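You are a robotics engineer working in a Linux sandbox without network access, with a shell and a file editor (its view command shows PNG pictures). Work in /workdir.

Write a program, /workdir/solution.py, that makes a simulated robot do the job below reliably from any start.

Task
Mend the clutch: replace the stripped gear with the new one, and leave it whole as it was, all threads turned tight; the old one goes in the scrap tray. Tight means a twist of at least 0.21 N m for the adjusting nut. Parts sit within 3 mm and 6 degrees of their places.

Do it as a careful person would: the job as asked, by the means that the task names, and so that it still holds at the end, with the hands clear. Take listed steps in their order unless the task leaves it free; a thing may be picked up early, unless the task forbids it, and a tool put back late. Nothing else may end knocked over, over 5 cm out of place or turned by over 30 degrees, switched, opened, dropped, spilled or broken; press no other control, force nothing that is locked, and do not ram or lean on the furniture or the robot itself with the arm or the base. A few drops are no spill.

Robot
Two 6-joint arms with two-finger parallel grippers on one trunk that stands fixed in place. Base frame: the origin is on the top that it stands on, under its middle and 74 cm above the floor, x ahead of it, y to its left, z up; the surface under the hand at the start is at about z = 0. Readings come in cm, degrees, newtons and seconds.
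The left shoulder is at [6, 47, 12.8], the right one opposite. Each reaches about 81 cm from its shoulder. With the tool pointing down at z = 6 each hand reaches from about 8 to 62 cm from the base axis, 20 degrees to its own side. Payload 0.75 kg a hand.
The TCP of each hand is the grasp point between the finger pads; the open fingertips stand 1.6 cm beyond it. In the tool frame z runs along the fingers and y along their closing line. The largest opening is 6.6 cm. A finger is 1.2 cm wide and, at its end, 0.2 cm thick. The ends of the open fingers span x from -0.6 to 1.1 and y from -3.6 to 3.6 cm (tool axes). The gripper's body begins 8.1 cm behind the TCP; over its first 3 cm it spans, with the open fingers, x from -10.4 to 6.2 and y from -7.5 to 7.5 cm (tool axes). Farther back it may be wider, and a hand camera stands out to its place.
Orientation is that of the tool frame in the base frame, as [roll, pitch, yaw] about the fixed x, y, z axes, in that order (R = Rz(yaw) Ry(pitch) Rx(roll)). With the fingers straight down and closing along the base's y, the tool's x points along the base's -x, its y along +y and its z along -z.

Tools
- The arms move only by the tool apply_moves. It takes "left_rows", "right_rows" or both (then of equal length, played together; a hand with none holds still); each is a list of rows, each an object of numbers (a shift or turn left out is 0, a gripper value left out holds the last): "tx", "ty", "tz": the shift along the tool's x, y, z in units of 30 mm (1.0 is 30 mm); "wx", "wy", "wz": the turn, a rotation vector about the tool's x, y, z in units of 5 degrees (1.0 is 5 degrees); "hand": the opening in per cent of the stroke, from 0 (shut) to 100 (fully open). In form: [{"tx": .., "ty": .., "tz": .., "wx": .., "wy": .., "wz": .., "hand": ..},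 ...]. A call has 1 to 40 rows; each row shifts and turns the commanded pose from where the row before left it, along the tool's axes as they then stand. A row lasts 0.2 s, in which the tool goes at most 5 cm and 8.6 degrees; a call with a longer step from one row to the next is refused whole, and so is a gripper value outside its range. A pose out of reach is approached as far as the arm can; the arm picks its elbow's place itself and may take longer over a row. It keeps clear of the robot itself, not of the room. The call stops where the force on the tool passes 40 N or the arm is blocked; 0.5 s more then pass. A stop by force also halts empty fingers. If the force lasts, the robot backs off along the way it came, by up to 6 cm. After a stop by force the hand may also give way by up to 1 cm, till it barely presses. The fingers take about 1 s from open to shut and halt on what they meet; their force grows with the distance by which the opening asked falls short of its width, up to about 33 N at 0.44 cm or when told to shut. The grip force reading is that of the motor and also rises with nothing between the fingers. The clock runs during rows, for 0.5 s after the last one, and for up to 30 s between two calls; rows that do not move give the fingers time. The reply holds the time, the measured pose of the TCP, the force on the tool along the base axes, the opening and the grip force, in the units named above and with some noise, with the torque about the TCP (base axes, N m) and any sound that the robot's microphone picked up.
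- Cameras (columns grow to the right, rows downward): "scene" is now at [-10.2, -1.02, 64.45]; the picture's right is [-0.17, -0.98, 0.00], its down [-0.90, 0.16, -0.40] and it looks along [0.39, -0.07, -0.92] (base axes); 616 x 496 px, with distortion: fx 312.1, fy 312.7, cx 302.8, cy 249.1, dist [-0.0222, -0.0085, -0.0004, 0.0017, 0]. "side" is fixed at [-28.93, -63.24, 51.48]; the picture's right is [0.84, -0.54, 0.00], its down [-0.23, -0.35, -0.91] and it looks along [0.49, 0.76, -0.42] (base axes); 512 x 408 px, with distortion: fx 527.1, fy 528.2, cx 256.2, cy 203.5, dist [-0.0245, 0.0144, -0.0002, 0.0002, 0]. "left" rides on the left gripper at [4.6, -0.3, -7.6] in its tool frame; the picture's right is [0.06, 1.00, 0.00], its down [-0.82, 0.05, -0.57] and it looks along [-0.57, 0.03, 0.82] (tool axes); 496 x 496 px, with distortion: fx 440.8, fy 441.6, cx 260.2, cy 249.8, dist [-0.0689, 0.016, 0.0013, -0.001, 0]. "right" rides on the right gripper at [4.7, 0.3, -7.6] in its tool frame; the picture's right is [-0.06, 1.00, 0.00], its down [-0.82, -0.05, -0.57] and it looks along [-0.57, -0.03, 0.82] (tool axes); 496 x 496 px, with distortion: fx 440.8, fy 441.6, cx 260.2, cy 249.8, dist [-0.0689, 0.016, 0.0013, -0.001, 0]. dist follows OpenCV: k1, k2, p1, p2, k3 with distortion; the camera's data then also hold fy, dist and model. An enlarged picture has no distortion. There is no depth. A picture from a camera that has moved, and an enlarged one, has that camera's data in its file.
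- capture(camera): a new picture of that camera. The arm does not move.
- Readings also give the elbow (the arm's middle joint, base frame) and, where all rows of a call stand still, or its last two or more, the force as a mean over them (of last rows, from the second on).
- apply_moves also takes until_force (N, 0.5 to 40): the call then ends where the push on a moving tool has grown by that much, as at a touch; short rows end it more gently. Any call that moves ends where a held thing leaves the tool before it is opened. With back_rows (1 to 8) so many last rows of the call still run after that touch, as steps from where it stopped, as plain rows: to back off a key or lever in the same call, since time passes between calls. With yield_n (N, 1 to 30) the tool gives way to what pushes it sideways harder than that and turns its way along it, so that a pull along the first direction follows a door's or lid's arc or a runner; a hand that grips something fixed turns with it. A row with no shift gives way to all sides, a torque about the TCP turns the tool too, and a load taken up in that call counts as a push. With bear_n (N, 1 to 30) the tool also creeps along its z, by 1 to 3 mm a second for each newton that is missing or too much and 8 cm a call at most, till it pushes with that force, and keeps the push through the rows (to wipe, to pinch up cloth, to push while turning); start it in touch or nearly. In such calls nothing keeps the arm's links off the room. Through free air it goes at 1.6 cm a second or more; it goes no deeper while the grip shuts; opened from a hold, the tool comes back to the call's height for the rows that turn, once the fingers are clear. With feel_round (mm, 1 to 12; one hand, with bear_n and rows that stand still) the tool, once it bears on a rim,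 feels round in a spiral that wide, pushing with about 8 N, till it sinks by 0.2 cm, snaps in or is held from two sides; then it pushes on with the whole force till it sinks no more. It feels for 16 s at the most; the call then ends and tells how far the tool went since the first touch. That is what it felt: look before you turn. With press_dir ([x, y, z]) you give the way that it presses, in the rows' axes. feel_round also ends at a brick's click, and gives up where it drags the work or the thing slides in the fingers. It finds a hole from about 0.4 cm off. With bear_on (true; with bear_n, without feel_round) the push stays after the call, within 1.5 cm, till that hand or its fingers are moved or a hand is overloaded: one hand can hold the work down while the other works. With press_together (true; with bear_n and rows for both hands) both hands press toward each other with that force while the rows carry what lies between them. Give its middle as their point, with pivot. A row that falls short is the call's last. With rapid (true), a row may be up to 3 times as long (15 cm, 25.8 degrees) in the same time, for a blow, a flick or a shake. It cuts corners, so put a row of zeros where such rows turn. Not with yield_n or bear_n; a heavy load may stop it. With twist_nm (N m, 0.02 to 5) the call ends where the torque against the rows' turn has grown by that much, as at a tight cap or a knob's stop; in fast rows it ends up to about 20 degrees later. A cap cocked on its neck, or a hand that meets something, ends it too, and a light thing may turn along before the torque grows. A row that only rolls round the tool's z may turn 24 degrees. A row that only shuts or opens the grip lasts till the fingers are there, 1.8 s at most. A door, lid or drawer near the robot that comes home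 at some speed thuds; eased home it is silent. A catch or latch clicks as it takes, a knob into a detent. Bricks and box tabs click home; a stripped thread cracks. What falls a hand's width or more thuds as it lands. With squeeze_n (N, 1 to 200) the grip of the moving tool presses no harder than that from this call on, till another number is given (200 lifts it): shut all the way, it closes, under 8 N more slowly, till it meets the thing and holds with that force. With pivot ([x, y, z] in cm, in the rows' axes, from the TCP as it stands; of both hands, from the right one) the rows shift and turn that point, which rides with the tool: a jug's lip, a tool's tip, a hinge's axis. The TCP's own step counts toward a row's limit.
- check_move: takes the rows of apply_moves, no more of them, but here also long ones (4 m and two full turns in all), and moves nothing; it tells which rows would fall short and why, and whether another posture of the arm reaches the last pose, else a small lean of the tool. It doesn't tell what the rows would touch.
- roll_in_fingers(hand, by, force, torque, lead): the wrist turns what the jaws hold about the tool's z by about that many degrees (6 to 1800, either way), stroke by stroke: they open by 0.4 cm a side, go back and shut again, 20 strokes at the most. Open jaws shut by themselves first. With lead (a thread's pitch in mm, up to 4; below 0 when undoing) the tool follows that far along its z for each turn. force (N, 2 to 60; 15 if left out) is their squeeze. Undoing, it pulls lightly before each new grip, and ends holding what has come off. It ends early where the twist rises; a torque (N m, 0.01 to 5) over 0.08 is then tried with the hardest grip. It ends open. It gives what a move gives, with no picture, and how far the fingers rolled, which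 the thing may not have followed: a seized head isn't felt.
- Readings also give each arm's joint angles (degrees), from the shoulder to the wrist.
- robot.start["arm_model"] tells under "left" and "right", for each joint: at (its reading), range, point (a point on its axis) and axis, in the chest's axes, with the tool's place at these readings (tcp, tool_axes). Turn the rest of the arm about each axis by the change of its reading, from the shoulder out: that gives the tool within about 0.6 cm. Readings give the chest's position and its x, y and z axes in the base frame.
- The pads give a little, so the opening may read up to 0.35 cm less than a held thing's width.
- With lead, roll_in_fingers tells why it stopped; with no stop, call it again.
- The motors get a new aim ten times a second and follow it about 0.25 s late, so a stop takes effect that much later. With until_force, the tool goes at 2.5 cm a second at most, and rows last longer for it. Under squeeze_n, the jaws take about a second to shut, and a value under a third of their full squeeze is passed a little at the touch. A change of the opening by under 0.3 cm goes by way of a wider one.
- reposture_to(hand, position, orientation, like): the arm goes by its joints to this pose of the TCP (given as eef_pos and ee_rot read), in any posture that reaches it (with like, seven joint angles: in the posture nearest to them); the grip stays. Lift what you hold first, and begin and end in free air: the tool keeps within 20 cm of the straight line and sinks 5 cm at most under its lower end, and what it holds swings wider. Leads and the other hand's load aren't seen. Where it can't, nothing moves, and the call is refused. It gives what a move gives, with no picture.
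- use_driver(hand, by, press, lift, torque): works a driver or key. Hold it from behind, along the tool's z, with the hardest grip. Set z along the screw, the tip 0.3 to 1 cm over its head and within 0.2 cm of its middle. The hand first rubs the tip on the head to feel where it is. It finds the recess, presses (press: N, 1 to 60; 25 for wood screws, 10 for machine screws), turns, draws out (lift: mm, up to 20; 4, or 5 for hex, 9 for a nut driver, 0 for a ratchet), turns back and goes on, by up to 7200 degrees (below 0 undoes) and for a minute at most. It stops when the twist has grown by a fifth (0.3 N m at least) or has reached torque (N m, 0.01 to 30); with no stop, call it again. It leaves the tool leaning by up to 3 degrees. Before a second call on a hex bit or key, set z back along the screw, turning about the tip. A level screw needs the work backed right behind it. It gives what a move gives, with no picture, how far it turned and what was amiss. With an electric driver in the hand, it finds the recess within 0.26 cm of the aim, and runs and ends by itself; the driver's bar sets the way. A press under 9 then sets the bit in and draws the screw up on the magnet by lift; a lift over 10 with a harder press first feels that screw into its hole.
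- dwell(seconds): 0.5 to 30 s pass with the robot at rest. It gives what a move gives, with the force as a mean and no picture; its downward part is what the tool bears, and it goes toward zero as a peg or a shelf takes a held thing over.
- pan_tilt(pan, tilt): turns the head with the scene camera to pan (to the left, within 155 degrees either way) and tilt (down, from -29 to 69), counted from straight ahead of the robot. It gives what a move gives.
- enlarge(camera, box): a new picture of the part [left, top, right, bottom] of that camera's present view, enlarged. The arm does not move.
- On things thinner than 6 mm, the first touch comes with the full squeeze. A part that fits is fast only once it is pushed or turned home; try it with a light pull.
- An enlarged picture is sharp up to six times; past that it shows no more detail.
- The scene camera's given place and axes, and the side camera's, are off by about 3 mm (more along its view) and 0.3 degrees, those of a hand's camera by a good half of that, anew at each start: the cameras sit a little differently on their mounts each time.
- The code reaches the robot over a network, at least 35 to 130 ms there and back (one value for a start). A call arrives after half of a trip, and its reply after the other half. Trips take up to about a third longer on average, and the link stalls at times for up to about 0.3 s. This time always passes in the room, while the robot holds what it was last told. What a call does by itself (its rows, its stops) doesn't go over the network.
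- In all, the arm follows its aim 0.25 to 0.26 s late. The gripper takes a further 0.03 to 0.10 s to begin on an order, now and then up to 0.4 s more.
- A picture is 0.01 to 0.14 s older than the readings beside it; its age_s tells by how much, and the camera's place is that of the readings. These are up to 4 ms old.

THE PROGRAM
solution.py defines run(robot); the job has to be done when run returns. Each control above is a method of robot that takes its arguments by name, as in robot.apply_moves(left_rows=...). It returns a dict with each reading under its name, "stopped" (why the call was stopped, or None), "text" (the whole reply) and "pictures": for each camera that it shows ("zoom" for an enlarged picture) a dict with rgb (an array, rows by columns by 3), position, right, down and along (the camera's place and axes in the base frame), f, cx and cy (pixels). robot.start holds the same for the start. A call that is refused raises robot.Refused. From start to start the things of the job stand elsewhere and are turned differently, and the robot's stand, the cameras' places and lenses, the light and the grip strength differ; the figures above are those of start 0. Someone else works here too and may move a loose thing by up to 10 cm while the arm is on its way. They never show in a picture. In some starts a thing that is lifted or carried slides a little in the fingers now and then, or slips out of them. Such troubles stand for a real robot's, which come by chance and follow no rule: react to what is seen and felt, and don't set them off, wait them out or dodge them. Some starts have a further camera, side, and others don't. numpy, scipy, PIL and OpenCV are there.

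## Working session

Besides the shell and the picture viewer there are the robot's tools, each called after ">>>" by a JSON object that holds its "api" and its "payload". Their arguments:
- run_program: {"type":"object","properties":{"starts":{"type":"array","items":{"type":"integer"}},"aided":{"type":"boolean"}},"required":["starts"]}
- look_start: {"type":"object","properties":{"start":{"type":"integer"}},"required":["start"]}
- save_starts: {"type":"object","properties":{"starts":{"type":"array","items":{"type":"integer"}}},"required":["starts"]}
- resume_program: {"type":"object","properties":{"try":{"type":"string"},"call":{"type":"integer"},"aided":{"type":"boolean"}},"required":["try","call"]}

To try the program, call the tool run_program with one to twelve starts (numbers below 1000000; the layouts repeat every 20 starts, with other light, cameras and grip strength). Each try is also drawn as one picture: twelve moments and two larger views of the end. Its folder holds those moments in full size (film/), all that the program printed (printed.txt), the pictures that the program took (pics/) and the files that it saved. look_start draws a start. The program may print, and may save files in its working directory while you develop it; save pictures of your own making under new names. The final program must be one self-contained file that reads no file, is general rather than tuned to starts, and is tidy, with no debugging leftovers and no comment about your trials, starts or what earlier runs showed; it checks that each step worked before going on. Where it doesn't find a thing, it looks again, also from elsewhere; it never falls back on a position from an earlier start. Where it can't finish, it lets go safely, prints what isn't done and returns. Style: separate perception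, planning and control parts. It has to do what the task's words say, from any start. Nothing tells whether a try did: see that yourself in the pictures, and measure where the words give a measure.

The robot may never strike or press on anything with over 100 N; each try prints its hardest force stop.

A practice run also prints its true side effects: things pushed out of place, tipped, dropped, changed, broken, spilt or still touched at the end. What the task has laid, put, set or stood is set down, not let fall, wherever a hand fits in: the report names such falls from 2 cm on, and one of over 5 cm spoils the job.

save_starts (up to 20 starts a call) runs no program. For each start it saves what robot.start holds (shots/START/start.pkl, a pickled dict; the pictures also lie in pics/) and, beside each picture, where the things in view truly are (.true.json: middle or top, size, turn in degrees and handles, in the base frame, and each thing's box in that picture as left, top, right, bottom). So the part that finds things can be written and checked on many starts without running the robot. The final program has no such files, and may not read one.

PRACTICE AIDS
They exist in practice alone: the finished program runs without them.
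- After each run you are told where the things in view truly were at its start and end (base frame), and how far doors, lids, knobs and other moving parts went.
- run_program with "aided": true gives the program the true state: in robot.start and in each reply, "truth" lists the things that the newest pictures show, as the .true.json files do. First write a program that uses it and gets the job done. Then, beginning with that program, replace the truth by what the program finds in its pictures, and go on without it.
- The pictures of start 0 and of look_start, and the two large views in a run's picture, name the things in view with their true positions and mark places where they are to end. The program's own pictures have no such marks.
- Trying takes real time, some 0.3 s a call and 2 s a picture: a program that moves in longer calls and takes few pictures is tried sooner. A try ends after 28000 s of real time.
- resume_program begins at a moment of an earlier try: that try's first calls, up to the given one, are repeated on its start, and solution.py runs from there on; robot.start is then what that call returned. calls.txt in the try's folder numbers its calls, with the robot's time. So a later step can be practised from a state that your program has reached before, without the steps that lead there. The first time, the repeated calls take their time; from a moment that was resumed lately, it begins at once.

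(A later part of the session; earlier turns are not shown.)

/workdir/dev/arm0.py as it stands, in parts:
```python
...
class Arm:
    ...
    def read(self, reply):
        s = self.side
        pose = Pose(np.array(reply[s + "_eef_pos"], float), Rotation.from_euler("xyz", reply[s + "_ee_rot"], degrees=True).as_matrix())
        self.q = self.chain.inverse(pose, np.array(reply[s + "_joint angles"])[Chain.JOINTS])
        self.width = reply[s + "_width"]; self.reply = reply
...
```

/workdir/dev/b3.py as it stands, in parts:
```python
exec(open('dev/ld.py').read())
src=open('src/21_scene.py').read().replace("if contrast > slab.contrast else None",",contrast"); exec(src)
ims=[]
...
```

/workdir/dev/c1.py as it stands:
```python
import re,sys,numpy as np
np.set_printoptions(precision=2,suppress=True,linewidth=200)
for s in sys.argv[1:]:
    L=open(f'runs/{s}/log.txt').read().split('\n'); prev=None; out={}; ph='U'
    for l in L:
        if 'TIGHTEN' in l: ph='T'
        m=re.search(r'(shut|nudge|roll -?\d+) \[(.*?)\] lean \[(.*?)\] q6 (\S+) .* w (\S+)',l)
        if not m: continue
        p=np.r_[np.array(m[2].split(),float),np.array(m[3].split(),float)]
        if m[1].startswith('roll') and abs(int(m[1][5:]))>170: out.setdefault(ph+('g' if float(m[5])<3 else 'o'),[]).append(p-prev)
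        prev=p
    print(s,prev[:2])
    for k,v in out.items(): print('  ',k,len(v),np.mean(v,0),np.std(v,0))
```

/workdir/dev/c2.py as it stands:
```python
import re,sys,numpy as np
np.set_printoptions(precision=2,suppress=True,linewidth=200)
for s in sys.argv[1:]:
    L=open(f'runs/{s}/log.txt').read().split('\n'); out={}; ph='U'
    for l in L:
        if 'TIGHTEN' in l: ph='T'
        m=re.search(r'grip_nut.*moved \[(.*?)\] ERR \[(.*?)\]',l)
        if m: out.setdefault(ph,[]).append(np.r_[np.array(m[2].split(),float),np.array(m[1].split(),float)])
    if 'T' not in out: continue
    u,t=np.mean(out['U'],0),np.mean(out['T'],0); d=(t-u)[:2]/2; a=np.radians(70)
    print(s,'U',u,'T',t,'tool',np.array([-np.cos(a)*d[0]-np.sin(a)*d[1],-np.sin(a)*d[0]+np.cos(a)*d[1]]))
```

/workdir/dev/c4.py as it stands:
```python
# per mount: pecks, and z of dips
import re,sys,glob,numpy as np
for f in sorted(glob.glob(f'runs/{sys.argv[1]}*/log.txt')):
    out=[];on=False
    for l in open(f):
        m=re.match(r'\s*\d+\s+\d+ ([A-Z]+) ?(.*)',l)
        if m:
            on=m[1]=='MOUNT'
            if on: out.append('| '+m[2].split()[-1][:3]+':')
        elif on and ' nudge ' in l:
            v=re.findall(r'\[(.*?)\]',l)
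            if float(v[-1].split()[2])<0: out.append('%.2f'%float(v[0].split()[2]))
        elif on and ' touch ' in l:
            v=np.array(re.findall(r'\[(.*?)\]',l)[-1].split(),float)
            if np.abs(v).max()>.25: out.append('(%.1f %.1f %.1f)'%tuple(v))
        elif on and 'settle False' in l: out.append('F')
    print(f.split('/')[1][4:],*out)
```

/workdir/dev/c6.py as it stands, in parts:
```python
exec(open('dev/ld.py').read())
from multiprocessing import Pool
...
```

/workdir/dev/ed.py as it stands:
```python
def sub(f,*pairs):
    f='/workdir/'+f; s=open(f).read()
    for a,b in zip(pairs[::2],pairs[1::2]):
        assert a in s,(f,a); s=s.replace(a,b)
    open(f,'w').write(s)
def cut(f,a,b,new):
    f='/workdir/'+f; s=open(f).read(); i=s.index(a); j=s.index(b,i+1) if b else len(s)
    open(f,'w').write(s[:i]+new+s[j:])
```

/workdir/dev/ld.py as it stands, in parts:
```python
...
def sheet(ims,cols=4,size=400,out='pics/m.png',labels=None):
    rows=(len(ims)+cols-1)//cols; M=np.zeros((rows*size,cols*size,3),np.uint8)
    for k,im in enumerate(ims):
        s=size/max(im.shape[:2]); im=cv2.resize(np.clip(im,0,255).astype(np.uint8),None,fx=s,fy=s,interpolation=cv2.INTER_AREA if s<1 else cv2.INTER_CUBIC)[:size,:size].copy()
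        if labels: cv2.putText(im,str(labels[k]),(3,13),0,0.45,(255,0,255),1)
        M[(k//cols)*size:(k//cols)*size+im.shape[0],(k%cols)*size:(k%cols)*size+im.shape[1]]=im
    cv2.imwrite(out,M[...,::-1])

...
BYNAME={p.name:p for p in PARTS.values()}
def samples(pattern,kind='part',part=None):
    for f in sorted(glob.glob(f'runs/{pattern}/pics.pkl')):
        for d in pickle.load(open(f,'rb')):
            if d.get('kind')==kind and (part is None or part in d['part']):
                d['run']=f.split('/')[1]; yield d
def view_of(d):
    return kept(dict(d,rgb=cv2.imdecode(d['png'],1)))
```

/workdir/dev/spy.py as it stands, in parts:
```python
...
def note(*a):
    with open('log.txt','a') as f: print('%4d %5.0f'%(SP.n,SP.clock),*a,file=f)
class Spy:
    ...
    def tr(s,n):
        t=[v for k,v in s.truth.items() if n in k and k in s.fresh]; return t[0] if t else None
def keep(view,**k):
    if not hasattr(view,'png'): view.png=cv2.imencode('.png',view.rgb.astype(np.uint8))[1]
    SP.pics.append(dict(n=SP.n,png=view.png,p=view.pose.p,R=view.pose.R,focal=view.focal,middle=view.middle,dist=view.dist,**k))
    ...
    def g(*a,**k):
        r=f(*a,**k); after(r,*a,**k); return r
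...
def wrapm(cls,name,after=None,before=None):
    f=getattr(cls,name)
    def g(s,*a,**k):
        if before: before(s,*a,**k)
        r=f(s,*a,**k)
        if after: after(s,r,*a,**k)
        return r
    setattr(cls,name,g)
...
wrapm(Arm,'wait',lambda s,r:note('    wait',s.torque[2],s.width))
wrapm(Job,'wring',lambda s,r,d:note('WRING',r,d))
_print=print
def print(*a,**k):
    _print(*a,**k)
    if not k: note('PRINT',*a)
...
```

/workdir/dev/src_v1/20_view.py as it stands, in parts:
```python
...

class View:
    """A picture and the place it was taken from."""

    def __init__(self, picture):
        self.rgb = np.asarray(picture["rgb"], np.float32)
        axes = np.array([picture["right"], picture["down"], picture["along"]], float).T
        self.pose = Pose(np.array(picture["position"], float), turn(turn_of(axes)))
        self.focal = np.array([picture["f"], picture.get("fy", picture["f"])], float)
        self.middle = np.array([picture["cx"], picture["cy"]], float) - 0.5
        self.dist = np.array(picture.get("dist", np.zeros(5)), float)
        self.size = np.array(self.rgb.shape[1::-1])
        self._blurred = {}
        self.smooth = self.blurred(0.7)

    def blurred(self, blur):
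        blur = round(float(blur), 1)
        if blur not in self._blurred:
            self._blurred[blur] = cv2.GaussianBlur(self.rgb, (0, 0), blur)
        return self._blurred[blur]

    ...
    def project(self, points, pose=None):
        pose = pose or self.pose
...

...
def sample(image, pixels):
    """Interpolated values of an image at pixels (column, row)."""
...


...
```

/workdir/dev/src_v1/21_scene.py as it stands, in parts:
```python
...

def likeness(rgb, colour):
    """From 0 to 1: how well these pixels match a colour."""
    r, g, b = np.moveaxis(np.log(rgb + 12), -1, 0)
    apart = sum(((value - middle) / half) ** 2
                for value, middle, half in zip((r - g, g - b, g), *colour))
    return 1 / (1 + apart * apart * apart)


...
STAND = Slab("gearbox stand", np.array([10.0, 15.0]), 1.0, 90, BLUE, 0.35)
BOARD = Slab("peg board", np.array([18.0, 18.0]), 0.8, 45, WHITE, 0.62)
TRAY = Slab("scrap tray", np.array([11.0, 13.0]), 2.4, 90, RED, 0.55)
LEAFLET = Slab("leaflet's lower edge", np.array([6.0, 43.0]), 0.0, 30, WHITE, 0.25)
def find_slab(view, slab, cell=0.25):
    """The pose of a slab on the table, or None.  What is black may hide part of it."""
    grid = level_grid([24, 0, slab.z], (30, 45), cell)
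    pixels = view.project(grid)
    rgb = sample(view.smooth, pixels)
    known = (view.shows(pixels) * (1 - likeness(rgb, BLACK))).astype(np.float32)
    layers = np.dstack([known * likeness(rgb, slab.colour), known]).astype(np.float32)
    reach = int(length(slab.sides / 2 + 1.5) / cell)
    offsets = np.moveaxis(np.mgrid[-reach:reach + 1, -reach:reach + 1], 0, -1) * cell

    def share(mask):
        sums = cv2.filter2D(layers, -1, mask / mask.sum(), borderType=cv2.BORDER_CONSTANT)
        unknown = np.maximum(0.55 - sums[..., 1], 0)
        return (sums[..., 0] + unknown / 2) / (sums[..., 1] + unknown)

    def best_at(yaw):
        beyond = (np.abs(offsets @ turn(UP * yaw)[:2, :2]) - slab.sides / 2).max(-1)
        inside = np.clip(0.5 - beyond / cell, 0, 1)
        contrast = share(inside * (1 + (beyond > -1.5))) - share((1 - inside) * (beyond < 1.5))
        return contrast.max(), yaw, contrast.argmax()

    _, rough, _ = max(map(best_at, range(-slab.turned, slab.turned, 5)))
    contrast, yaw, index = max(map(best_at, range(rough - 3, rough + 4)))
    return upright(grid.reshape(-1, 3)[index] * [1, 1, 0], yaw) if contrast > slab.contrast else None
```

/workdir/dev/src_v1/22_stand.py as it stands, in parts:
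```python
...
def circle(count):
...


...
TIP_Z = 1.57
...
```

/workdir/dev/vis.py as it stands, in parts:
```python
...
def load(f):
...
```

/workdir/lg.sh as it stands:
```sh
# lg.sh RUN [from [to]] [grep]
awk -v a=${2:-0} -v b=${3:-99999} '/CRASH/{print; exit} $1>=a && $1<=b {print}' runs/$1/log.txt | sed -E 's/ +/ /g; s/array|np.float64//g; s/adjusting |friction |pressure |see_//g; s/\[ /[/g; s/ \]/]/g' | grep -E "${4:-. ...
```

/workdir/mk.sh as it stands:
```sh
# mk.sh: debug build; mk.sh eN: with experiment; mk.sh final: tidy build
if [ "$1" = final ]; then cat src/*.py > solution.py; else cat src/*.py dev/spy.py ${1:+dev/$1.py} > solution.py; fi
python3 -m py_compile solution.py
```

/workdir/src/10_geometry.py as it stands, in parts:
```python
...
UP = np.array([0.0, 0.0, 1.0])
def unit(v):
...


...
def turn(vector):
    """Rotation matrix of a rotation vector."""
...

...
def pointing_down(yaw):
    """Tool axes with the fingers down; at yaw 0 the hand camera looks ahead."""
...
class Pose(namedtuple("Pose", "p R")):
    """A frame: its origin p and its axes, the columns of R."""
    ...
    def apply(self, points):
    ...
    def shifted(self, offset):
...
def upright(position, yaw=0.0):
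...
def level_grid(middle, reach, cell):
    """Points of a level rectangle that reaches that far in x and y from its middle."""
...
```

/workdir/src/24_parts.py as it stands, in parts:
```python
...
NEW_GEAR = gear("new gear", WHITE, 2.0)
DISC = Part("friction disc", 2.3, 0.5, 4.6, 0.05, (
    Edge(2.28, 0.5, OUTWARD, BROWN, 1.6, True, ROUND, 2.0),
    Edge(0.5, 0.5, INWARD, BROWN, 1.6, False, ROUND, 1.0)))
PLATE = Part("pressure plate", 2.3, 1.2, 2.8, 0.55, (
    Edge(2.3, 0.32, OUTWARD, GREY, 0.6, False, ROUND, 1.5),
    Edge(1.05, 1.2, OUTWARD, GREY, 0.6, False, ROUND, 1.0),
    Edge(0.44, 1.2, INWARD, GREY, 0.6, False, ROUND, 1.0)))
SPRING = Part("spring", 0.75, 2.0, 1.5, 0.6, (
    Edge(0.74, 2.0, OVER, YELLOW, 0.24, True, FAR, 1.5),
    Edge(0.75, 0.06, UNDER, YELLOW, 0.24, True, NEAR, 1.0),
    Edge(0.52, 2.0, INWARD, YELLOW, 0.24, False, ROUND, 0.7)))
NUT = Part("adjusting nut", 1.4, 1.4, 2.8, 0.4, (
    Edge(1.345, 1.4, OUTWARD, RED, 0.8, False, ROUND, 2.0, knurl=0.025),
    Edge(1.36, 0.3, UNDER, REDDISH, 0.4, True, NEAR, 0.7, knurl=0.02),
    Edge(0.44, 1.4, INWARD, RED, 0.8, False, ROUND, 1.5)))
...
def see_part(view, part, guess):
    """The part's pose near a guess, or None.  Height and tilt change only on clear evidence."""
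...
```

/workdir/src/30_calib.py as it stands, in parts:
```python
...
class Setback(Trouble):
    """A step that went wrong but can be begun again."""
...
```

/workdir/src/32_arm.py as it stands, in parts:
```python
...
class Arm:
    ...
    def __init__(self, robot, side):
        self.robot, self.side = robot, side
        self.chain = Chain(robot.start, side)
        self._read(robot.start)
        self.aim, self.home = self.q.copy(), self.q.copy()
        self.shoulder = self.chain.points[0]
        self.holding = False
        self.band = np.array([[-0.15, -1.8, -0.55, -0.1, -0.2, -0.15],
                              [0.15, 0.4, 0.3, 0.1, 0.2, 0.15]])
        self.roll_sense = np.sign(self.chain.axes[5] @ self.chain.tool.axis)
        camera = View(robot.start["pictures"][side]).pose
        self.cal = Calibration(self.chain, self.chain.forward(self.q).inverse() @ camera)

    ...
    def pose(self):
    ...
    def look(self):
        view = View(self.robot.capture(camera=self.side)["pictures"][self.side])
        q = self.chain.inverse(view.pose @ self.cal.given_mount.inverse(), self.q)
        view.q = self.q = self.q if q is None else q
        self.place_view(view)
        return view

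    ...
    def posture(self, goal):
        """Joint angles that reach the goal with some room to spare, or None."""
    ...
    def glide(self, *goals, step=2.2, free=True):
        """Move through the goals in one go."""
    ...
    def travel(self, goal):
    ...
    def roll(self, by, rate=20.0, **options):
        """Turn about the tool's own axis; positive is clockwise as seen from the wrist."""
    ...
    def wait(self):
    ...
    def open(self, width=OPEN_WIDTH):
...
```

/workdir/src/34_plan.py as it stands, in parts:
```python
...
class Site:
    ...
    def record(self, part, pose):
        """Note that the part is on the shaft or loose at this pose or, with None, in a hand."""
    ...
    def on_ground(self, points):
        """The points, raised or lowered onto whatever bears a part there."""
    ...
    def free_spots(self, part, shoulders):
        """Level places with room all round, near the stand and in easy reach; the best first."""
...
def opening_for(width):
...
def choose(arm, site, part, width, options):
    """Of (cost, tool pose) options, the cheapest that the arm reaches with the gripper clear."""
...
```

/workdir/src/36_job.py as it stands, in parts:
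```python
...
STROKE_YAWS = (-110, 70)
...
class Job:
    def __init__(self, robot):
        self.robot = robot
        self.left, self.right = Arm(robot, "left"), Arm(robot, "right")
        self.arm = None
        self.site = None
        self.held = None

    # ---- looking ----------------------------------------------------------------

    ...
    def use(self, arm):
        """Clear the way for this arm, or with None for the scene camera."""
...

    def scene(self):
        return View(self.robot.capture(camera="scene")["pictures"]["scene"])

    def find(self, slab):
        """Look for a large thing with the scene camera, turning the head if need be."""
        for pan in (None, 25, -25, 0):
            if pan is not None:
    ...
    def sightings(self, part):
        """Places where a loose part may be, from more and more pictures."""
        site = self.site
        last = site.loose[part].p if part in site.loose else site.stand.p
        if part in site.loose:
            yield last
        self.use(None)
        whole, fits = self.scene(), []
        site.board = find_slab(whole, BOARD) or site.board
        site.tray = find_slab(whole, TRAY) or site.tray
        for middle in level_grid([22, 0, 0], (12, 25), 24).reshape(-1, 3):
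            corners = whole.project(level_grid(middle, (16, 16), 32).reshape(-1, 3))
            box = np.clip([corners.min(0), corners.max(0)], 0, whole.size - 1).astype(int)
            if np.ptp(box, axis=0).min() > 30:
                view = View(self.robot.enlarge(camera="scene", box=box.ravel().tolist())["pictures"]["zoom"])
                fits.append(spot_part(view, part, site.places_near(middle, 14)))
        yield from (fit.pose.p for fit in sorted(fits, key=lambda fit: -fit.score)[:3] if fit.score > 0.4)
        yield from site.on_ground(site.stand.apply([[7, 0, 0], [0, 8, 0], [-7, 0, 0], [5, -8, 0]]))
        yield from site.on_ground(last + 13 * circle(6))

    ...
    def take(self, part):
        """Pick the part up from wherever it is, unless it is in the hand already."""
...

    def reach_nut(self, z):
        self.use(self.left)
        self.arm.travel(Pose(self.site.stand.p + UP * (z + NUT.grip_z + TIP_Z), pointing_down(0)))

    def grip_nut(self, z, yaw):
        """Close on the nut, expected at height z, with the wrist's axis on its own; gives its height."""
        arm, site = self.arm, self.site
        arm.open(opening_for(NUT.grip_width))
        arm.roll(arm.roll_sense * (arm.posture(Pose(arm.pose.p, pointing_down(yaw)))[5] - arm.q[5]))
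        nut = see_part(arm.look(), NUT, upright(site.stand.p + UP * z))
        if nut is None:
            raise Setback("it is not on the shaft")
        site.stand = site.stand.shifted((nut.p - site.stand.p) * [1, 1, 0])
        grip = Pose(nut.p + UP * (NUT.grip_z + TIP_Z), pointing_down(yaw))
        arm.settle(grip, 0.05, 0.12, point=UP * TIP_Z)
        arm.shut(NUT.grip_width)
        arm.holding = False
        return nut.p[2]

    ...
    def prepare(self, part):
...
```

```bash
cd /workdir && cat > dev/c7.py <<'E'
# true positions history of things (from truth in pics)
import pickle,glob,sys,numpy as np
for f in sorted(glob.glob(f'/workdir/runs/{sys.argv[1]}*/pics.pkl')):
    P=pickle.load(open(f,'rb')); out={}
    for d in P:
        if d['kind']=='part' and d['truth'] and d['truth']['centre'][2]<4.5 and d['who']!='see_held':
            c=tuple(np.round(d['truth']['centre'][:2]).astype(int).tolist())+((d['truth']['tilt'],) if d['truth']['tilt']>3 else ()); l=out.setdefault(d['part'].split()[-1][:3],[])
            if not l or max(abs(l[-1][0]-c[0]),abs(l[-1][1]-c[1]))>1: l.append(c)
    print(f.split('/')[-2][4:],str(out).replace(' ','').replace("'",''))
E
python3 dev/c7.py 017; python3 dev/c4.py 017; python3 dev/c2.py 017_start{11,13,23,28}; python3 dev/c1.py 017_start{11,23}; grep -h WRING runs/017*/log.txt; sh lg.sh 017_start28 0 999 | grep -B5 "PRINT.*slipped" | cut -c1-140;  sh lg.sh 017_start23 0 999 | grep -B4 -A8 "PRINT.*round" | cut -c1-140
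```

```text
start11 {gea:[(19,27),(10,-21),(19,27),(10,-21)],nut:[(23,10)],spr:[(23,4)],pla:[(28,25),(35,22)],dis:[(15,18)]}
start13 {gea:[(16,3),(18,-23),(16,3),(18,-23)],nut:[(11,-4)],spr:[(28,1)],pla:[(21,17)],dis:[(9,8)]}
start23 {gea:[(19,22),(12,-27),(19,23),(12,-27)],nut:[(23,-2)],spr:[(15,7)],pla:[(21,8,14)],dis:[(9,10)]}
start28 {gea:[(24,27),(23,-21),(24,27),(23,-21)],nut:[(11,2)],spr:[(11,-5)],pla:[(10,9)],dis:[(17,22)]}
start11 | gea: 13.29 | dis: 13.28 (-0.0 -0.1 0.3) | pla: 13.50 | spr: 13.59 | nut: 13.86
start13 | gea: 13.36 | dis: 13.20 | pla: 13.40 (0.0 -0.0 -0.3) | spr: 13.60 | nut: 13.79
start23 | gea: 13.44 (0.0 0.0 0.3) | dis: 13.21 | pla: 13.67 | spr: 13.62 | nut: 13.86
start28 | gea: 13.28 | dis: 13.18 | pla: 13.42 | spr: 13.55 | nut: 13.68
017_start11 U [ 0.12 -0.29  0.01 -0.    0.01 -0.01] T [ 0.26 -0.21 -0.01  0.02  0.09  0.  ] tool [-0.06 -0.05]
017_start13 U [ 0.56 -0.09  0.02 -0.   -0.02 -0.  ] T [ 0.41 -0.05  0.01 -0.   -0.01  0.  ] tool [0.01 0.08]
017_start23 U [ 0.17 -0.36  0.02 -0.   -0.01  0.  ] T [ 0.23 -0.12 -0.   -0.02  0.07  0.  ] tool [-0.12  0.01]
017_start28 U [-0.15  0.38  0.03 -0.01 -0.   -0.  ] T [-0.06  0.58  0.01 -0.01  0.03  0.  ] tool [-0.11 -0.01]
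017_start11 [15.01  2.97]
   Ug 17 [-0.02 -0.07  0.06  0.01 -0.17] [0.03 0.08 0.05 0.07 0.2 ]
   Uo 16 [-0.05  0.08 -0.02 -0.1   0.14] [0.03 0.09 0.05 0.1  0.24]
   Tg 13 [-0.06 -0.12 -0.04 -0.02 -0.31] [0.09 0.05 0.02 0.12 0.19]
   To 12 [ 0.1   0.17 -0.01  0.09  0.42] [0.09 0.07 0.04 0.16 0.2 ]
017_start23 [14.68 -2.58]
   Ug 14 [0.11 0.26 0.04 0.03 0.62] [0.04 0.07 0.04 0.09 0.13]
   Uo 13 [-0.12 -0.26  0.02  0.07 -0.78] [0.05 0.05 0.03 0.06 0.16]
   Tg 13 [-0.09 -0.14 -0.04 -0.01 -0.36] [0.08 0.04 0.02 0.12 0.11]
   To 12 [0.07 0.14 0.01 0.07 0.37] [0.06 0.06 0.04 0.12 0.12]
 616  1106 WRING 0.3155883322828113 0.04342376911113462
 612  1112 WRING 0.3183451222526567 0.03544871246300879
 637  1115 WRING 0.2831391229001278 0.050432864682059465
 617  1086 WRING 0.3185442298869531 0.04439412899625894
 154 281 shut [19.76 2.41 13.81] lean [0.07 0.04] q6 71 F [0.6 -2.2 -0.6] Tz 0.02 w 2.67 33.2
 155 282 touch [19.76 2.36 14.63] lean [0.17 -0.06] q6 71 F [0.4 -0.7 -1.7] Tz -0.03 w 2.67 miss [-0.01 -0.05 -0.09]
 155 282 PARK nut
 156 282 see held nut [19.5 2.37 12.7] lean [-0.25 0.01] moved [0.03 -0.01 -0.] ERR [-0.01 0.47 -0.] tilt 0
 158 289 # apply_moves stopped in row 28 (left hand): the held thing left the tool; the commanded pose is now the measured one []
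 158 289 PRINT nut: it slipped out of the fingers
--
 251 463 touch [19.76 2.46 12.27] lean [-0.35 0.16] q6 71 F [1.9 -6.5 1.1] Tz -0.01 w 4.47 miss [-0.01 -0.03 -0.34]
 252 465 touch [19.77 2.44 14.2] lean [-0.24 0.16] q6 71 F [1.4 -1.1 -1.] Tz 0.01 w 4.47 miss [0.01 -0.05 -0.19]
 252 465 PARK disc
 253 465 see held disc [19.5 2.46 12.61] lean [0.06 -0.18] moved [0.02 -0.01 0.01] ERR [-0. 0.46 -0.04] tilt 0
 255 473 # apply_moves stopped in row 32 (left hand): the held thing left the tool; the commanded pose is now the measured one []
 255 473 PRINT disc: it slipped out of the fingers
 324 605 spot disc 1.30 [9.31 10.24 0.02] [8.8, 10.3, 1.1]
 324 605 see locate disc [9.04 10.18 0.67] lean [-1.47 -0.04] moved [-0.26 -0.06 0.66] ERR [0.24 -0.12 -0.18] tilt 0
 327 609 see approach disc [9.03 10.17 0.69] lean [-1.54 -0.07] moved [-0.02 -0.01 0.01] ERR [0.22 -0.13 -0.16] tilt 0
 335 622 settle 5 [0.06 0.17 -0.34]
 335 622 PRINT disc: the fingers did not get round it
 336 623 wait -0.01 6.01
 339 628 TAKE disc
 342 630 spot disc 1.34 [9.32 10.51 0.02] [8.8, 10.5, 1.1]
 342 630 see locate disc [9.05 10.41 0.67] lean [-1.6 -0.14] moved [-0.28 -0.1 0.65] ERR [0.24 -0.09 -0.18] tilt 0
 345 634 see approach disc [9.06 10.4 0.69] lean [-1.65 -0.14] moved [0.01 -0.01 0.02] ERR [0.26 -0.1 -0.16] tilt 0
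 352 645 settle 5 [0.21 0.21 -0.17]
 353 646 shut [9.29 10.33 2.49] lean [1.84 -0.15] q6 87 F [0.2 0.6 -0.5] Tz 0.03 w 4.49 32.9
 354 648 touch [9.34 10.28 4.18] lean [1.92 -0.45] q6 87 F [0.1 0.8 -1.3] Tz -0.01 w 4.49 miss [0.05 -0.05 0.18]
```

```bash
cd /workdir && ls runs/017_start23/pics | head -5; cat > dev/c8.py <<'E'
exec(open('dev/ld.py').read())
src=open('src/21_scene.py').read().replace("if contrast > slab.contrast else None",",contrast"); exec(src)
ims=[];lab=[]
for r in sorted(sum([glob.glob(f'runs/{a}*') for a in sys.argv[1:]],[])):
    f=sorted(glob.glob(r+'/pics/*scene.png')); f=[x for x in f if '000_' not in x][0]
    v=View(load(f[:-4])); o=r[5:]
    for s in (STAND,BOARD,TRAY,LEAFLET):
        p,c=find_slab(v,s); o+=' | %5.1f %5.1f c%.2f'%(*p.p[:2],c)
        if s is BOARD: b=p
    rgb=np.median(sample(v.smooth,v.project(b.apply(level_grid([0,0,.8],(8,8),1).reshape(-1,3)))),0); g=np.log(rgb+12)
    print(o,rgb.round(),np.r_[g[0]-g[1],g[1]-g[2]])
    ims.append(v.rgb); lab.append(r[5:])
sheet(ims[-4:],2,500,labels=lab[-4:])
E
python3 dev/c8.py 015 017
```

```text
000_left.json
000_left.png
000_right.json
000_right.png
000_scene.json
015_start0 |  14.2   7.2 c0.73 |  18.5  30.0 c0.89 |  18.2 -18.2 c0.77 |  33.2   8.8 c0.48 [222. 230. 230.] [-0.03  0.  ]
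015_start1 |  19.2  -3.2 c0.75 |  19.2  18.0 c0.83 |  15.2 -26.0 c0.73 |  40.8  -3.5 c0.50 [218. 224. 225.] [-0.02 -0.01]
015_start10 |  14.8  -3.0 c0.72 |  14.8  18.2 c0.84 |  13.2 -24.8 c0.73 |  34.5  -0.5 c0.48 [220. 221. 226.] [-0.   -0.02]
015_start2 |  14.8   7.0 c0.62 |  15.2  29.8 c0.87 |  14.0 -14.8 c0.75 |  33.0  -1.2 c0.47 [228. 233. 234.] [-0.02 -0.01]
015_start3 |  14.2  -3.0 c0.66 |  14.2  18.0 c0.92 |  12.5 -26.5 c0.76 |  34.0   4.5 c0.50 [227. 224. 221.] [0.01 0.01]
015_start5 |  19.0   1.8 c0.72 |  19.0  22.5 c0.93 |  15.0 -23.2 c0.75 |  37.5   2.5 c0.51 [205. 204. 203.] [0. 0.]
015_start6 |  15.0   7.0 c0.67 |  15.8  29.5 c0.91 |  12.5 -12.8 c0.78 |  36.0   5.5 c0.50 [236. 238. 232.] [-0.01  0.03]
015_start7 |  20.0   2.0 c0.68 |  20.0  22.8 c0.93 |  23.0 -22.8 c0.75 |  39.8  -2.0 c0.52 [200. 196. 193.] [0.02 0.01]
015_start8 |  20.0   1.8 c0.69 |  20.0  23.0 c0.90 |  23.0 -21.8 c0.73 |  39.2  -2.0 c0.52 [240. 240. 235.] [-0.    0.02]
015_start9 |  14.5   7.0 c0.59 |  17.8  28.5 c0.92 |  13.0 -11.2 c0.75 |  33.2   5.8 c0.50 [222. 224. 222.] [-0.01  0.01]
017_start11 |  14.8   1.8 c0.65 |  14.8  23.0 c0.92 |  10.8 -21.8 c0.77 |  33.5  -5.0 c0.50 [230. 231. 227.] [-0.    0.02]
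017_start13 |  20.0  -3.0 c0.55 |  21.0  18.8 c0.90 |  19.0 -23.0 c0.74 |  39.5   1.0 c0.51 [243. 242. 243.] [ 0. -0.]
017_start23 |  14.8  -3.2 c0.76 |  14.8  17.8 c0.55 |  13.2 -27.0 c0.76 |  34.2   4.0 c0.38 [225. 240. 247.] [-0.06 -0.03]
017_start28 |  19.5   2.5 c0.75 |  19.5  23.2 c0.85 |  22.8 -21.0 c0.73 |  38.5  -1.5 c0.45 [180. 183. 188.] [-0.02 -0.02]
```

View /workdir/pics/m.png

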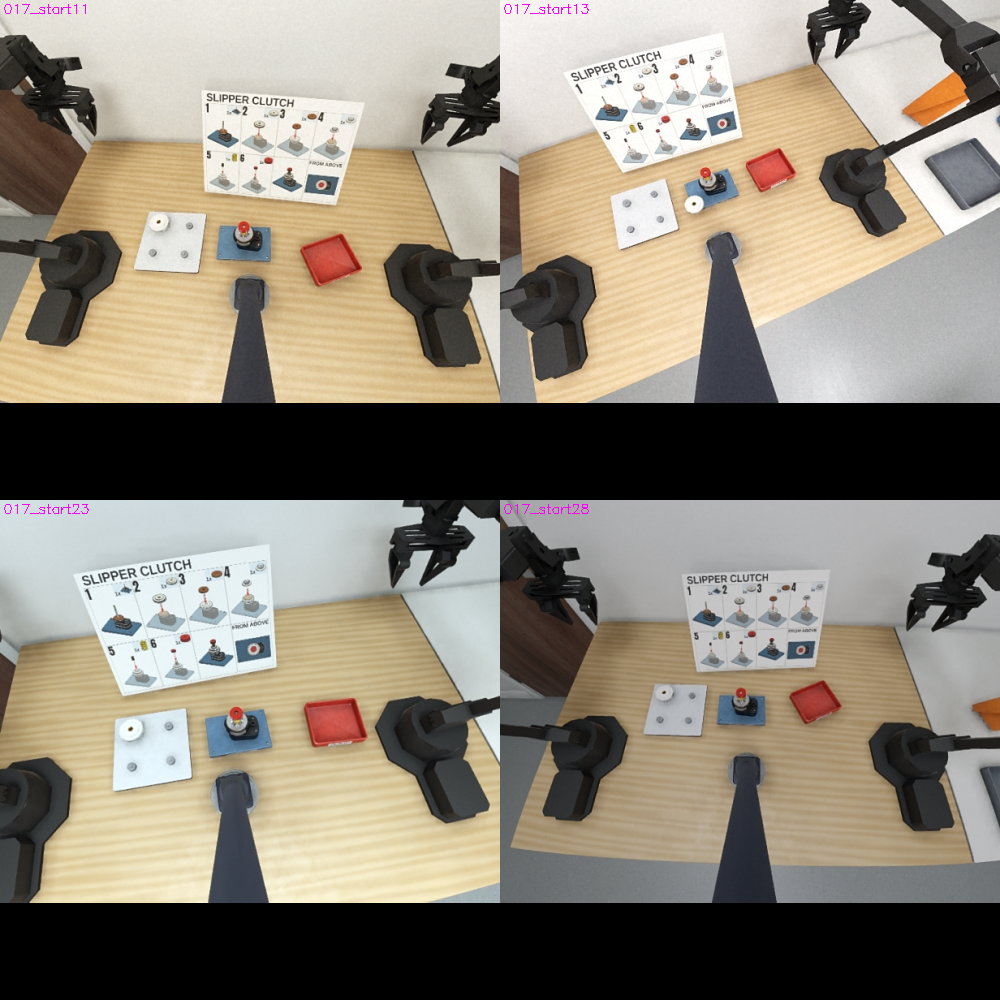

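```bash
cd /workdir && cat > dev/c9.py <<'E'
exec(open('dev/ld.py').read())
def chroma(rgb):
    g=np.log(rgb+12); return np.stack([g[...,0]-g[...,1],g[...,1]-g[...,2],g[...,1]],-1)
def cast(vs):
    px=np.vstack([v.blurred(2)[::4,::4].reshape(-1,3) for v in vs]); px=px[(px.min(1)>100)&(px.max(1)<247)]
    c=chroma(px)[:,:2]; m=np.zeros(2)
    for r in (.16,.1,.07): k=np.linalg.norm(c-m,axis=1)<r; m=np.median(c[k],0)
    return m,k.sum()
rows=[]
for r in sorted(sum([glob.glob(f'runs/{a}*') for a in sys.argv[1:]],[])):
    f=[x for x in sorted(glob.glob(r+'/pics/*left.png'))][:4]
    m,n=cast([View(load(x[:-4])) for x in f]); col={}
    for d in samples(r[5:]):
        part=BYNAME[d['part']]
        if d['got'] and d['who'] in('see_held','on_shaft','locate') and part in (NEW_GEAR,DISC,PLATE,SPRING):
            v=view_of(d); rad,z={NEW_GEAR:(1.4,1.4),DISC:(1.7,.5),PLATE:(1.9,.32),SPRING:(.63,2)}[part]
            col.setdefault(part.name,[]).append(np.median(chroma(sample(v.smooth,v.project(Pose(*d['got']).apply(circle(40)*rad+UP*z)))),0))
    row=[np.mean(col[p.name],0)[:2] for p in (NEW_GEAR,DISC,PLATE,SPRING)]; rows.append([m]+row)
    print(r[5:],m,n,*row,np.ptp(col[PLATE.name],axis=0),np.ptp(col[NEW_GEAR.name],axis=0))
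rows=np.array(rows); np.set_printoptions(precision=3); print(rows.mean(0).ravel()); print(rows.std(0).ravel()); print((rows-rows[:,:1]).std(0).ravel())
E
python3 dev/c9.py 015 017
```

```text
015_start0 [0.04 0.08] 17849 [0.03 0.08] [0.4  0.45] [0.03 0.07] [0.14 1.43] [0.   0.   0.42] [0.   0.01 0.1 ]
015_start1 [-0.    0.02] 16089 [-0.01  0.02] [0.33 0.37] [-0.02  0.02] [0.08 1.35] [0.01 0.01 0.63] [0.   0.   0.13]
015_start10 [0.02 0.02] 13454 [0.01 0.02] [0.37 0.35] [0.01 0.01] [0.12 1.31] [0.   0.   0.31] [0.   0.01 0.1 ]
015_start2 [-0.01  0.01] 16754 [-0.01  0.01] [0.34 0.33] [-0.02 -0.01] [0.09 1.34] [0.   0.01 0.39] [0.01 0.01 0.13]
015_start3 [-0.03  0.02] 16118 [-0.03  0.01] [0.33 0.36] [-0.04  0.  ] [0.07 1.38] [0.   0.   0.37] [0.04 0.02 0.07]
015_start5 [0.   0.03] 16183 [-0.01  0.03] [0.34 0.35] [-0.02  0.01] [0.1  1.36] [0.   0.01 0.48] [0.   0.   0.12]
015_start6 [0.04 0.08] 12301 [0.03 0.07] [0.39 0.44] [0.03 0.06] [0.13 1.47] [0.   0.01 0.44] [0.   0.01 0.08]
015_start7 [0.02 0.01] 13414 [0.02 0.01] [0.38 0.36] [0.02 0.  ] [0.12 1.37] [0.   0.01 0.42] [0.   0.01 0.1 ]
015_start8 [0.02 0.04] 16597 [0.01 0.04] [0.38 0.41] [0.01 0.03] [0.12 1.4 ] [0.   0.   0.36] [0.   0.01 0.08]
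015_start9 [0.02 0.03] 14382 [0.   0.02] [0.36 0.35] [0.   0.01] [0.11 1.36] [0.   0.   0.23] [0.01 0.02 0.08]
017_start11 [0.03 0.07] 10032 [0.02 0.06] [0.39 0.45] [0.03 0.06] [0.13 1.43] [0.01 0.01 0.44] [0.   0.01 0.09]
017_start13 [0.03 0.04] 15363 [0.03 0.04] [0.38 0.37] [0.03 0.02] [0.12 1.36] [0.   0.   0.46] [0.   0.01 0.12]
017_start23 [-0.02  0.01] 19614 [-0.03  0.01] [0.34 0.36] [-0.03 -0.  ] [0.08 1.34] [0.   0.   0.47] [0.   0.   0.08]
017_start28 [-0.01  0.03] 10169 [-0.02  0.03] [0.33 0.37] [-0.03  0.02] [0.09 1.34] [0.01 0.   0.37] [0.   0.   0.05]
[ 0.011  0.036  0.004  0.034  0.362  0.38  -0.     0.021  0.108  1.375]
[0.021 0.023 0.021 0.023 0.025 0.037 0.024 0.025 0.021 0.043]
[0.    0.    0.002 0.003 0.009 0.019 0.005 0.006 0.005 0.027]
```

```bash
cd /workdir && python3 - <<'E'
exec(open('dev/ed.py').read())
sub('src/20_view.py','''class View:
    """A picture and the place it was taken from."""

    def __init__(self, picture):
        self.rgb = np.asarray(picture["rgb"], np.float32)
''','''def white_balance(picture):
    """Gains that take out a camera's colour cast, judged by the pale things in its picture."""
    rgb = cv2.blur(np.asarray(picture["rgb"], np.float32), (5, 5))[::4, ::4].reshape(-1, 3)
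    tints = np.log(rgb[(rgb.min(1) > 100) & (rgb.max(1) < 250)])
    tints -= tints.mean(1, keepdims=True)
    cast = np.zeros(3, np.float32)
    for reach in (0.14, 0.09, 0.06):
        pale = tints[np.linalg.norm(tints - cast, axis=1) < reach]
        if len(pale) > 100:
            cast = np.median(pale, 0)
    return np.exp(-cast)


class View:
    """A picture and the place it was taken from."""

    def __init__(self, picture, gains=1):
        self.rgb = np.asarray(picture["rgb"], np.float32) * gains
''')
sub('dev/c9.py','''m,n=cast([View(load(x[:-4])) for x in f]); col={}''','''g=-np.log(white_balance(load(f[0][:-4]))); m=np.r_[g[0]-g[1],g[1]-g[2]]*.94; n=0; col={}
    sc=[x for x in sorted(glob.glob(r+'/pics/*scene.png'))]; v=View(load(sc[1][:-4]),white_balance(load(sc[0][:-4])))
    n=[np.median(chroma(sample(v.smooth,v.project(find_slab(v,s).apply(level_grid([0,0,s.z],s.sides/2-.5,1).reshape(-1,3))))),0)[:2] for s in (BOARD,STAND)]
    f=sorted(glob.glob(r+'/pics/*right.png'))[:4]; g=-np.log(white_balance(load(f[0][:-4]))); n.append(np.r_[g[0]-g[1],g[1]-g[2]]*.94-cast([View(load(x[:-4])) for x in f[1:]])[0])''','''print(r[5:],m,n,*row,np.ptp(col[PLATE.name],axis=0),np.ptp(col[NEW_GEAR.name],axis=0))''','print(r[5:],m,*n)')
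E
python3 dev/c9.py 015 017
```

```text
015_start0 [0.04 0.08] [-0.01 -0.03] [-0.23 -0.17] [0.01 0.02]
015_start1 [-0.    0.03] [-0.01 -0.02] [-0.24 -0.17] [0.02 0.02]
015_start10 [0.03 0.04] [-0.01 -0.02] [-0.22 -0.18] [0.01 0.02]
015_start2 [-0.01  0.01] [-0.01 -0.02] [-0.21 -0.17] [0.   0.01]
015_start3 [-0.03  0.02] [-0.01 -0.02] [-0.21 -0.17] [0.01 0.01]
015_start5 [0.   0.03] [-0.01 -0.02] [-0.22 -0.18] [0. 0.]
015_start6 [0.04 0.08] [-0.02 -0.03] [-0.22 -0.17] [0.01 0.01]
015_start7 [0.03 0.02] [-0.01 -0.02] [-0.21 -0.17] [0.01 0.02]
015_start8 [0.02 0.04] [-0.01 -0.02] [-0.23 -0.17] [0.   0.01]
015_start9 [0.02 0.03] [-0.01 -0.02] [-0.18 -0.16] [ 0. -0.]
017_start11 [0.04 0.08] [-0.01 -0.02] [-0.21 -0.16] [0.01 0.02]
017_start13 [0.03 0.04] [-0.01 -0.01] [-0.17 -0.14] [0.01 0.01]
017_start23 [-0.02  0.02] [-0.02 -0.02] [-0.24 -0.19] [0.01 0.01]
017_start28 [-0.01  0.04] [-0.01 -0.02] [-0.23 -0.17] [0.   0.01]
[ 0.013  0.041  0.004  0.034  0.362  0.38  -0.     0.021  0.108  1.375]
[0.022 0.023 0.021 0.023 0.025 0.037 0.024 0.025 0.021 0.043]
[0.    0.    0.004 0.006 0.008 0.017 0.004 0.005 0.004 0.028]
```

```bash
cd /workdir && python3 - <<'E'
exec(open('dev/ed.py').read())
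cut('src/21_scene.py','RED = ','def likeness','''RED = np.array([[1.19, 0.16, 4.2], [0.75, 0.4, 2.0]])
REDDISH = np.array([[1.04, 0.11, 4.5], [0.95, 0.35, 2.0]])
YELLOW = np.array([[0.08, 1.35, 5.1], [0.14, 0.75, 1.0]])
BRASS = np.array([[0.21, 1.2, 5.0], [0.2, 0.65, 1.0]])
BROWN = np.array([[0.35, 0.335, 4.9], [0.11, 0.18, 0.9]])
GREY = np.array([[-0.01, -0.02, 5.1], [0.11, 0.14, 0.8]])
WHITE = np.array([[-0.01, -0.01, 5.4], [0.1, 0.13, 0.7]])
BLACK = np.array([[-0.01, -0.01, 3.6], [0.2, 0.25, 1.1]])
BLUE = np.array([[-0.31, -0.22, 4.8], [0.24, 0.19, 1.0]])


''')
sub('src/32_arm.py','''        camera = View(robot''','''        self.gains = white_balance(robot.start["pictures"][side])
        camera = View(robot''','["pictures"][self.side])','["pictures"][self.side], self.gains)')
sub('src/36_job.py','''        self.arm = None
        self.site''','''        self.gains = white_balance(robot.start["pictures"]["scene"])
        self.arm = None
        self.site''','''    def scene(self):
        return View(self.robot.capture(camera="scene")["pictures"]["scene"])
''','''    def scene(self):
        return View(self.robot.capture(camera="scene")["pictures"]["scene"], self.gains)

    def zoom(self, box):
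        return View(self.robot.enlarge(camera="scene", box=box)["pictures"]["zoom"], self.gains)
''','''                view = View(self.robot.enlarge(camera="scene", box=box.ravel().tolist())["pictures"]["zoom"])
''','''                view = self.zoom(box.ravel().tolist())
''','''        self.held = None
''','''        self.held = None
        self.squint = None
''')
cut('src/36_job.py','    def reach_nut','        grip = Pose(nut.p','''    def see_nut(self, z, yaw):
        """Turn the open fingers round the nut, expected at height z, to this yaw and look at it."""
        arm = self.arm
        arm.open(opening_for(NUT.grip_width))
        arm.roll(arm.roll_sense * (arm.posture(Pose(arm.pose.p, pointing_down(yaw)))[5] - arm.q[5]))
        nut = see_part(arm.look(), NUT, upright(self.site.stand.p + UP * z))
        if nut is None:
            raise Setback("it is not on the shaft")
        return nut

    def reach_nut(self, z):
        """Put the fingers round the nut.  Looks from opposite sides show the camera's squint."""
        self.use(self.left)
        self.arm.travel(Pose(self.site.stand.p + UP * (z + NUT.grip_z + TIP_Z), pointing_down(0)))
        first, second = (self.see_nut(z, yaw) for yaw in STROKE_YAWS)
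        self.squint = np.clip((second.p - first.p) @ self.arm.pose.R[:, 0] / 2, -0.25, 0.25)

    def grip_nut(self, z, yaw):
        """Close on the nut with the wrist's axis on its own; gives the nut's height."""
        arm, site = self.arm, self.site
        nut = self.see_nut(z, yaw).shifted(-self.squint * pointing_down(yaw)[:, 0])
        site.stand = site.stand.shifted((nut.p - site.stand.p) * [1, 1, 0])
''')
sub('dev/spy.py',"wrapm(Job,'wring'","wrapm(Job,'reach_nut',lambda s,r,z:note('SQUINT %.2f'%s.squint))\nwrapm(Job,'wring'","view.rgb.astype(np.uint8)","view.rgb.clip(0,255).round().astype(np.uint8)")
sub('dev/c2.py','grip_nut','see_nut')
E
cat > dev/e11.py <<'E'

def main(robot):
    job=Job(robot); job.prepare(NEW_GEAR); arm=job.left; site=job.site
    rng=np.random.default_rng(int(abs(robot.start['left_eef_pos'][0])*100+robot.start['pictures']['left']['f']*10))
    for part in (NUT,SPRING,PLATE):
        job.take(part)
        spot=next(site.free_spots(NEW_GEAR,[arm.shoulder,np.array([6,55,0])]))
        way=unit((spot-arm.shoulder)*[1,1,0]); yaw=np.degrees(np.arctan2(way[1],way[0]))
        arm.travel(Pose(spot+UP*20,pointing_down(yaw)))
        lean=rng.choice([90,140]) if part is NUT else 90 if part is SPRING else 130
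        arm.glide(Pose(spot+UP*22,turn(UP*35)@pointing_down(yaw)))
        a=arm.pose; path=[Pose(a.p,a.R@turn([0,-k,0])) for k in (45,90,lean)]
        arm.glide(*path,path[-1].shifted(-UP*(11 if lean==90 else 0)))
        arm.open(); arm.wait(); site.record(part,upright(spot)); arm.glide(*path[::-1],a)
        job.use(None); job.scene(); t=SP.tr(part.name); job.use(arm)
        if not t: note('LOST'); continue
        p=site.on_ground(np.array(t['centre'])); site.record(part,upright(p)); note('LIES',part.name,t)
        for k in range(8):
            R=pointing_down(rng.uniform(-150,60)); h=rng.choice([4,6,6,10]); R=R@turn([0,rng.choice([0,0,40]),0])
            tool=choose(arm,site,part,6.6,[(0,Pose(p-R[:,2]*h+R[:,0]*(.45*h-1)+rng.normal(0,.8,3)*[1,1,0],R))])
            if tool:
                arm.travel(tool); v=arm.look(); keep(v,kind='lie',part=part.name,truth=t,ground=p[2])
    job.use(None); whole=job.scene()
    for part in (NUT,SPRING,PLATE):
        t=SP.tr(part.name)
        if t:
            c=whole.project(level_grid(np.array(t['centre']),(16,16),32).reshape(-1,3)); box=np.clip([c.min(0),c.max(0)],0,whole.size-1).astype(int)
            keep(job.zoom(box.ravel().tolist()),kind='liez',part=part.name,truth=t,ground=site.on_ground(np.array(t['centre']))[2]); job.scene()
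E
sh mk.sh e11
```

```text
(no output)
```

>>> {"api": "run_program", "payload": {"starts": [1,5,7], "aided": true}}

```text
start 1: the program ran to its end; ended at 579 s after 287 calls; force stops 0; side effects: none; picture: runs/018_start1/film.png
truly, at the start (base frame, cm): new gear middle [24.0, 22.2, 2.4], turned -90.0 degrees; friction disc middle [19.5, -3.0, 7.6], turned -90.0 degrees; pressure plate middle [19.5, -3.0, 8.5], turned -90.0 degrees; clutch spring middle [19.5, -3.0, 10.1], turned -90.0 degrees; adjusting nut middle [19.5, -3.0, 11.8], turned -90.0 degrees; stripped gear middle [19.5, -3.0, 6.7], turned -90.0 degrees; scrap tray top [15.7, -25.7, 0.4], turned -71.0 degrees; clutch leaflet middle [47.3, -4.4, 13.3], turned -90.0 degrees; gearbox stand middle [19.5, -3.0, 6.1], turned -90.0 degrees; scrap tray middle [15.7, -25.7, 1.4], turned -71.0 degrees; peg board middle [19.5, 18.0, 1.1], turned -90.0 degrees
truly, at the end (base frame, cm): new gear middle [24.0, 22.2, 2.4], turned -90.0 degrees; friction disc middle [19.5, -3.0, 7.7], turned -90.0 degrees; pressure plate middle [50.7, 21.1, 0.6], turned -66.0 degrees; clutch spring middle [13.0, 4.8, 0.7], turned 29.0 degrees; adjusting nut middle [21.1, 17.4, 2.2], turned 53.0 degrees; stripped gear middle [19.5, -3.0, 6.7], turned -90.0 degrees; scrap tray top [15.7, -25.7, 0.4], turned -71.0 degrees; scrap tray middle [15.7, -25.7, 1.4], turned -71.0 degrees; peg board middle [19.5, 18.0, 1.1], turned -90.0 degrees; clutch leaflet middle [47.3, -4.4, 13.3], turned -90.0 degrees

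start 5: the program crashed; ended at 556 s after 269 calls; force stops 1, the hardest at 40 N; side effects: none; picture: runs/018_start5/film.png
truly, at the start (base frame, cm): new gear middle [24.0, 27.2, 2.4], turned -90.0 degrees; friction disc middle [19.5, 2.0, 7.6], turned -90.0 degrees; pressure plate middle [19.5, 2.0, 8.5], turned -90.0 degrees; clutch spring middle [19.5, 2.0, 10.1], turned -90.0 degrees; adjusting nut middle [19.5, 2.0, 11.8], turned -90.0 degrees; stripped gear middle [19.5, 2.0, 6.7], turned -90.0 degrees; scrap tray top [15.5, -23.3, 0.4], turned -74.0 degrees; clutch leaflet middle [44.7, 3.0, 13.3], turned -88.0 degrees; peg board middle [19.5, 23.0, 1.1], turned -90.0 degrees; gearbox stand middle [19.5, 2.0, 6.1], turned -90.0 degrees; scrap tray middle [15.5, -23.3, 1.4], turned -74.0 degrees
truly, at the end (base frame, cm): new gear middle [24.0, 27.2, 2.4], turned -90.0 degrees; friction disc middle [19.5, 2.0, 7.7], turned -89.0 degrees; pressure plate middle [53.9, 35.7, 0.6], turned -82.0 degrees; clutch spring middle [22.4, 24.1, 1.5], turned 57.0 degrees; adjusting nut middle [11.0, 8.5, 1.4], turned 33.0 degrees; stripped gear middle [19.5, 2.0, 6.7], turned -90.0 degrees; scrap tray top [15.5, -23.3, 0.4], turned -74.0 degrees; clutch leaflet middle [44.7, 3.0, 13.3], turned -88.0 degrees; scrap tray middle [15.5, -23.3, 1.4], turned -74.0 degrees; peg board middle [19.5, 23.0, 1.1], turned -90.0 degrees
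Traceback (most recent call last):
  File "solution.py", line 1575, in run
    try: (main if 'main' in globals() else _run)(SP)
         ~~~~~~~~~~~~~~~~~~~~~~~~~~~~~~~~~~~~~~~^^^^
  File "solution.py", line 1599, in main
    arm.travel(tool); v=arm.look(); keep(v,kind='lie',part=part.name,truth=t,ground=p[2])
    ~~~~~~~~~~^^^^^^
  File "solution.py", line 801, in travel
    self.glide(*self.route(goal))
    ~~~~~~~~~~^^^^^^^^^^^^^^^^^^^
  File "solution.py", line 1542, in g
    r=f(s,*a,**k)
  File "solution.py", line 769, in glide
    self._follow(path, free)
    ~~~~~~~~~~~~^^^^^^^^^^^^
  File "solution.py", line 1542, in g
    r=f(s,*a,**k)
  File "solution.py", line 757, in _follow
    self._play(aims + [aims[-1]] * 2 + [path[-1] + band.mean(0)])
    ~~~~~~~~~~^^^^^^^^^^^^^^^^^^^^^^^^^^^^^^^^^^^^^^^^^^^^^^^^^^^
  File "solution.py", line 724, in _play
    raise Setback(stopped.split(";")[0])
<run_path>.Setback: stopped in row 21 (left hand): the force on the tool passed its limit at 40 N (the readings are from after the stop)

start 7: the program crashed; ended at 311 s after 167 calls; force stops 0; side effects: slp nut is still touched; picture: runs/018_start7/film.png
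truly, at the start (base frame, cm): new gear middle [24.0, 27.2, 2.4], turned -90.0 degrees; friction disc middle [19.5, 2.0, 7.6], turned -90.0 degrees; pressure plate middle [19.5, 2.0, 8.5], turned -90.0 degrees; clutch spring middle [19.5, 2.0, 10.1], turned -90.0 degrees; adjusting nut middle [19.5, 2.0, 11.8], turned -90.0 degrees; stripped gear middle [19.5, 2.0, 6.7], turned -90.0 degrees; scrap tray top [22.7, -23.0, 0.4], turned -86.0 degrees; clutch leaflet middle [45.6, -1.9, 13.3], turned -90.0 degrees; peg board middle [19.5, 23.0, 1.1], turned -90.0 degrees; gearbox stand middle [19.5, 2.0, 6.1], turned -90.0 degrees; scrap tray middle [22.7, -23.0, 1.4], turned -86.0 degrees
truly, at the end (base frame, cm): new gear middle [24.0, 27.2, 2.4], turned -90.0 degrees; friction disc middle [19.5, 2.0, 7.7], turned -90.0 degrees; pressure plate middle [19.5, 2.0, 8.5], turned -90.0 degrees; clutch spring middle [19.5, 2.0, 10.1], turned -90.0 degrees; adjusting nut middle [9.7, 7.0, 20.4], turned -136.0 degrees; stripped gear middle [19.5, 2.0, 6.7], turned -90.0 degrees; scrap tray top [22.7, -23.0, 0.4], turned -86.0 degrees; gearbox stand middle [19.5, 2.0, 6.1], turned -90.0 degrees; peg board middle [19.5, 23.0, 1.1], turned -90.0 degrees; scrap tray middle [22.7, -23.0, 1.4], turned -86.0 degrees; clutch leaflet middle [45.6, -1.9, 13.3], turned -90.0 degrees
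Traceback (most recent call last):
  File "solution.py", line 1575, in run
    try: (main if 'main' in globals() else _run)(SP)
         ~~~~~~~~~~~~~~~~~~~~~~~~~~~~~~~~~~~~~~~^^^^
  File "solution.py", line 1590, in main
    arm.glide(*path,path[-1].shifted(-UP*(11 if lean==90 else 0)))
    ~~~~~~~~~^^^^^^^^^^^^^^^^^^^^^^^^^^^^^^^^^^^^^^^^^^^^^^^^^^^^^
  File "solution.py", line 1542, in g
    r=f(s,*a,**k)
  File "solution.py", line 768, in glide
    raise Setback(f"the {self.side} hand cannot reach {np.round(goals[-1].p)}")
<run_path>.Setback: the left hand cannot reach [10.  7. 22.]
```

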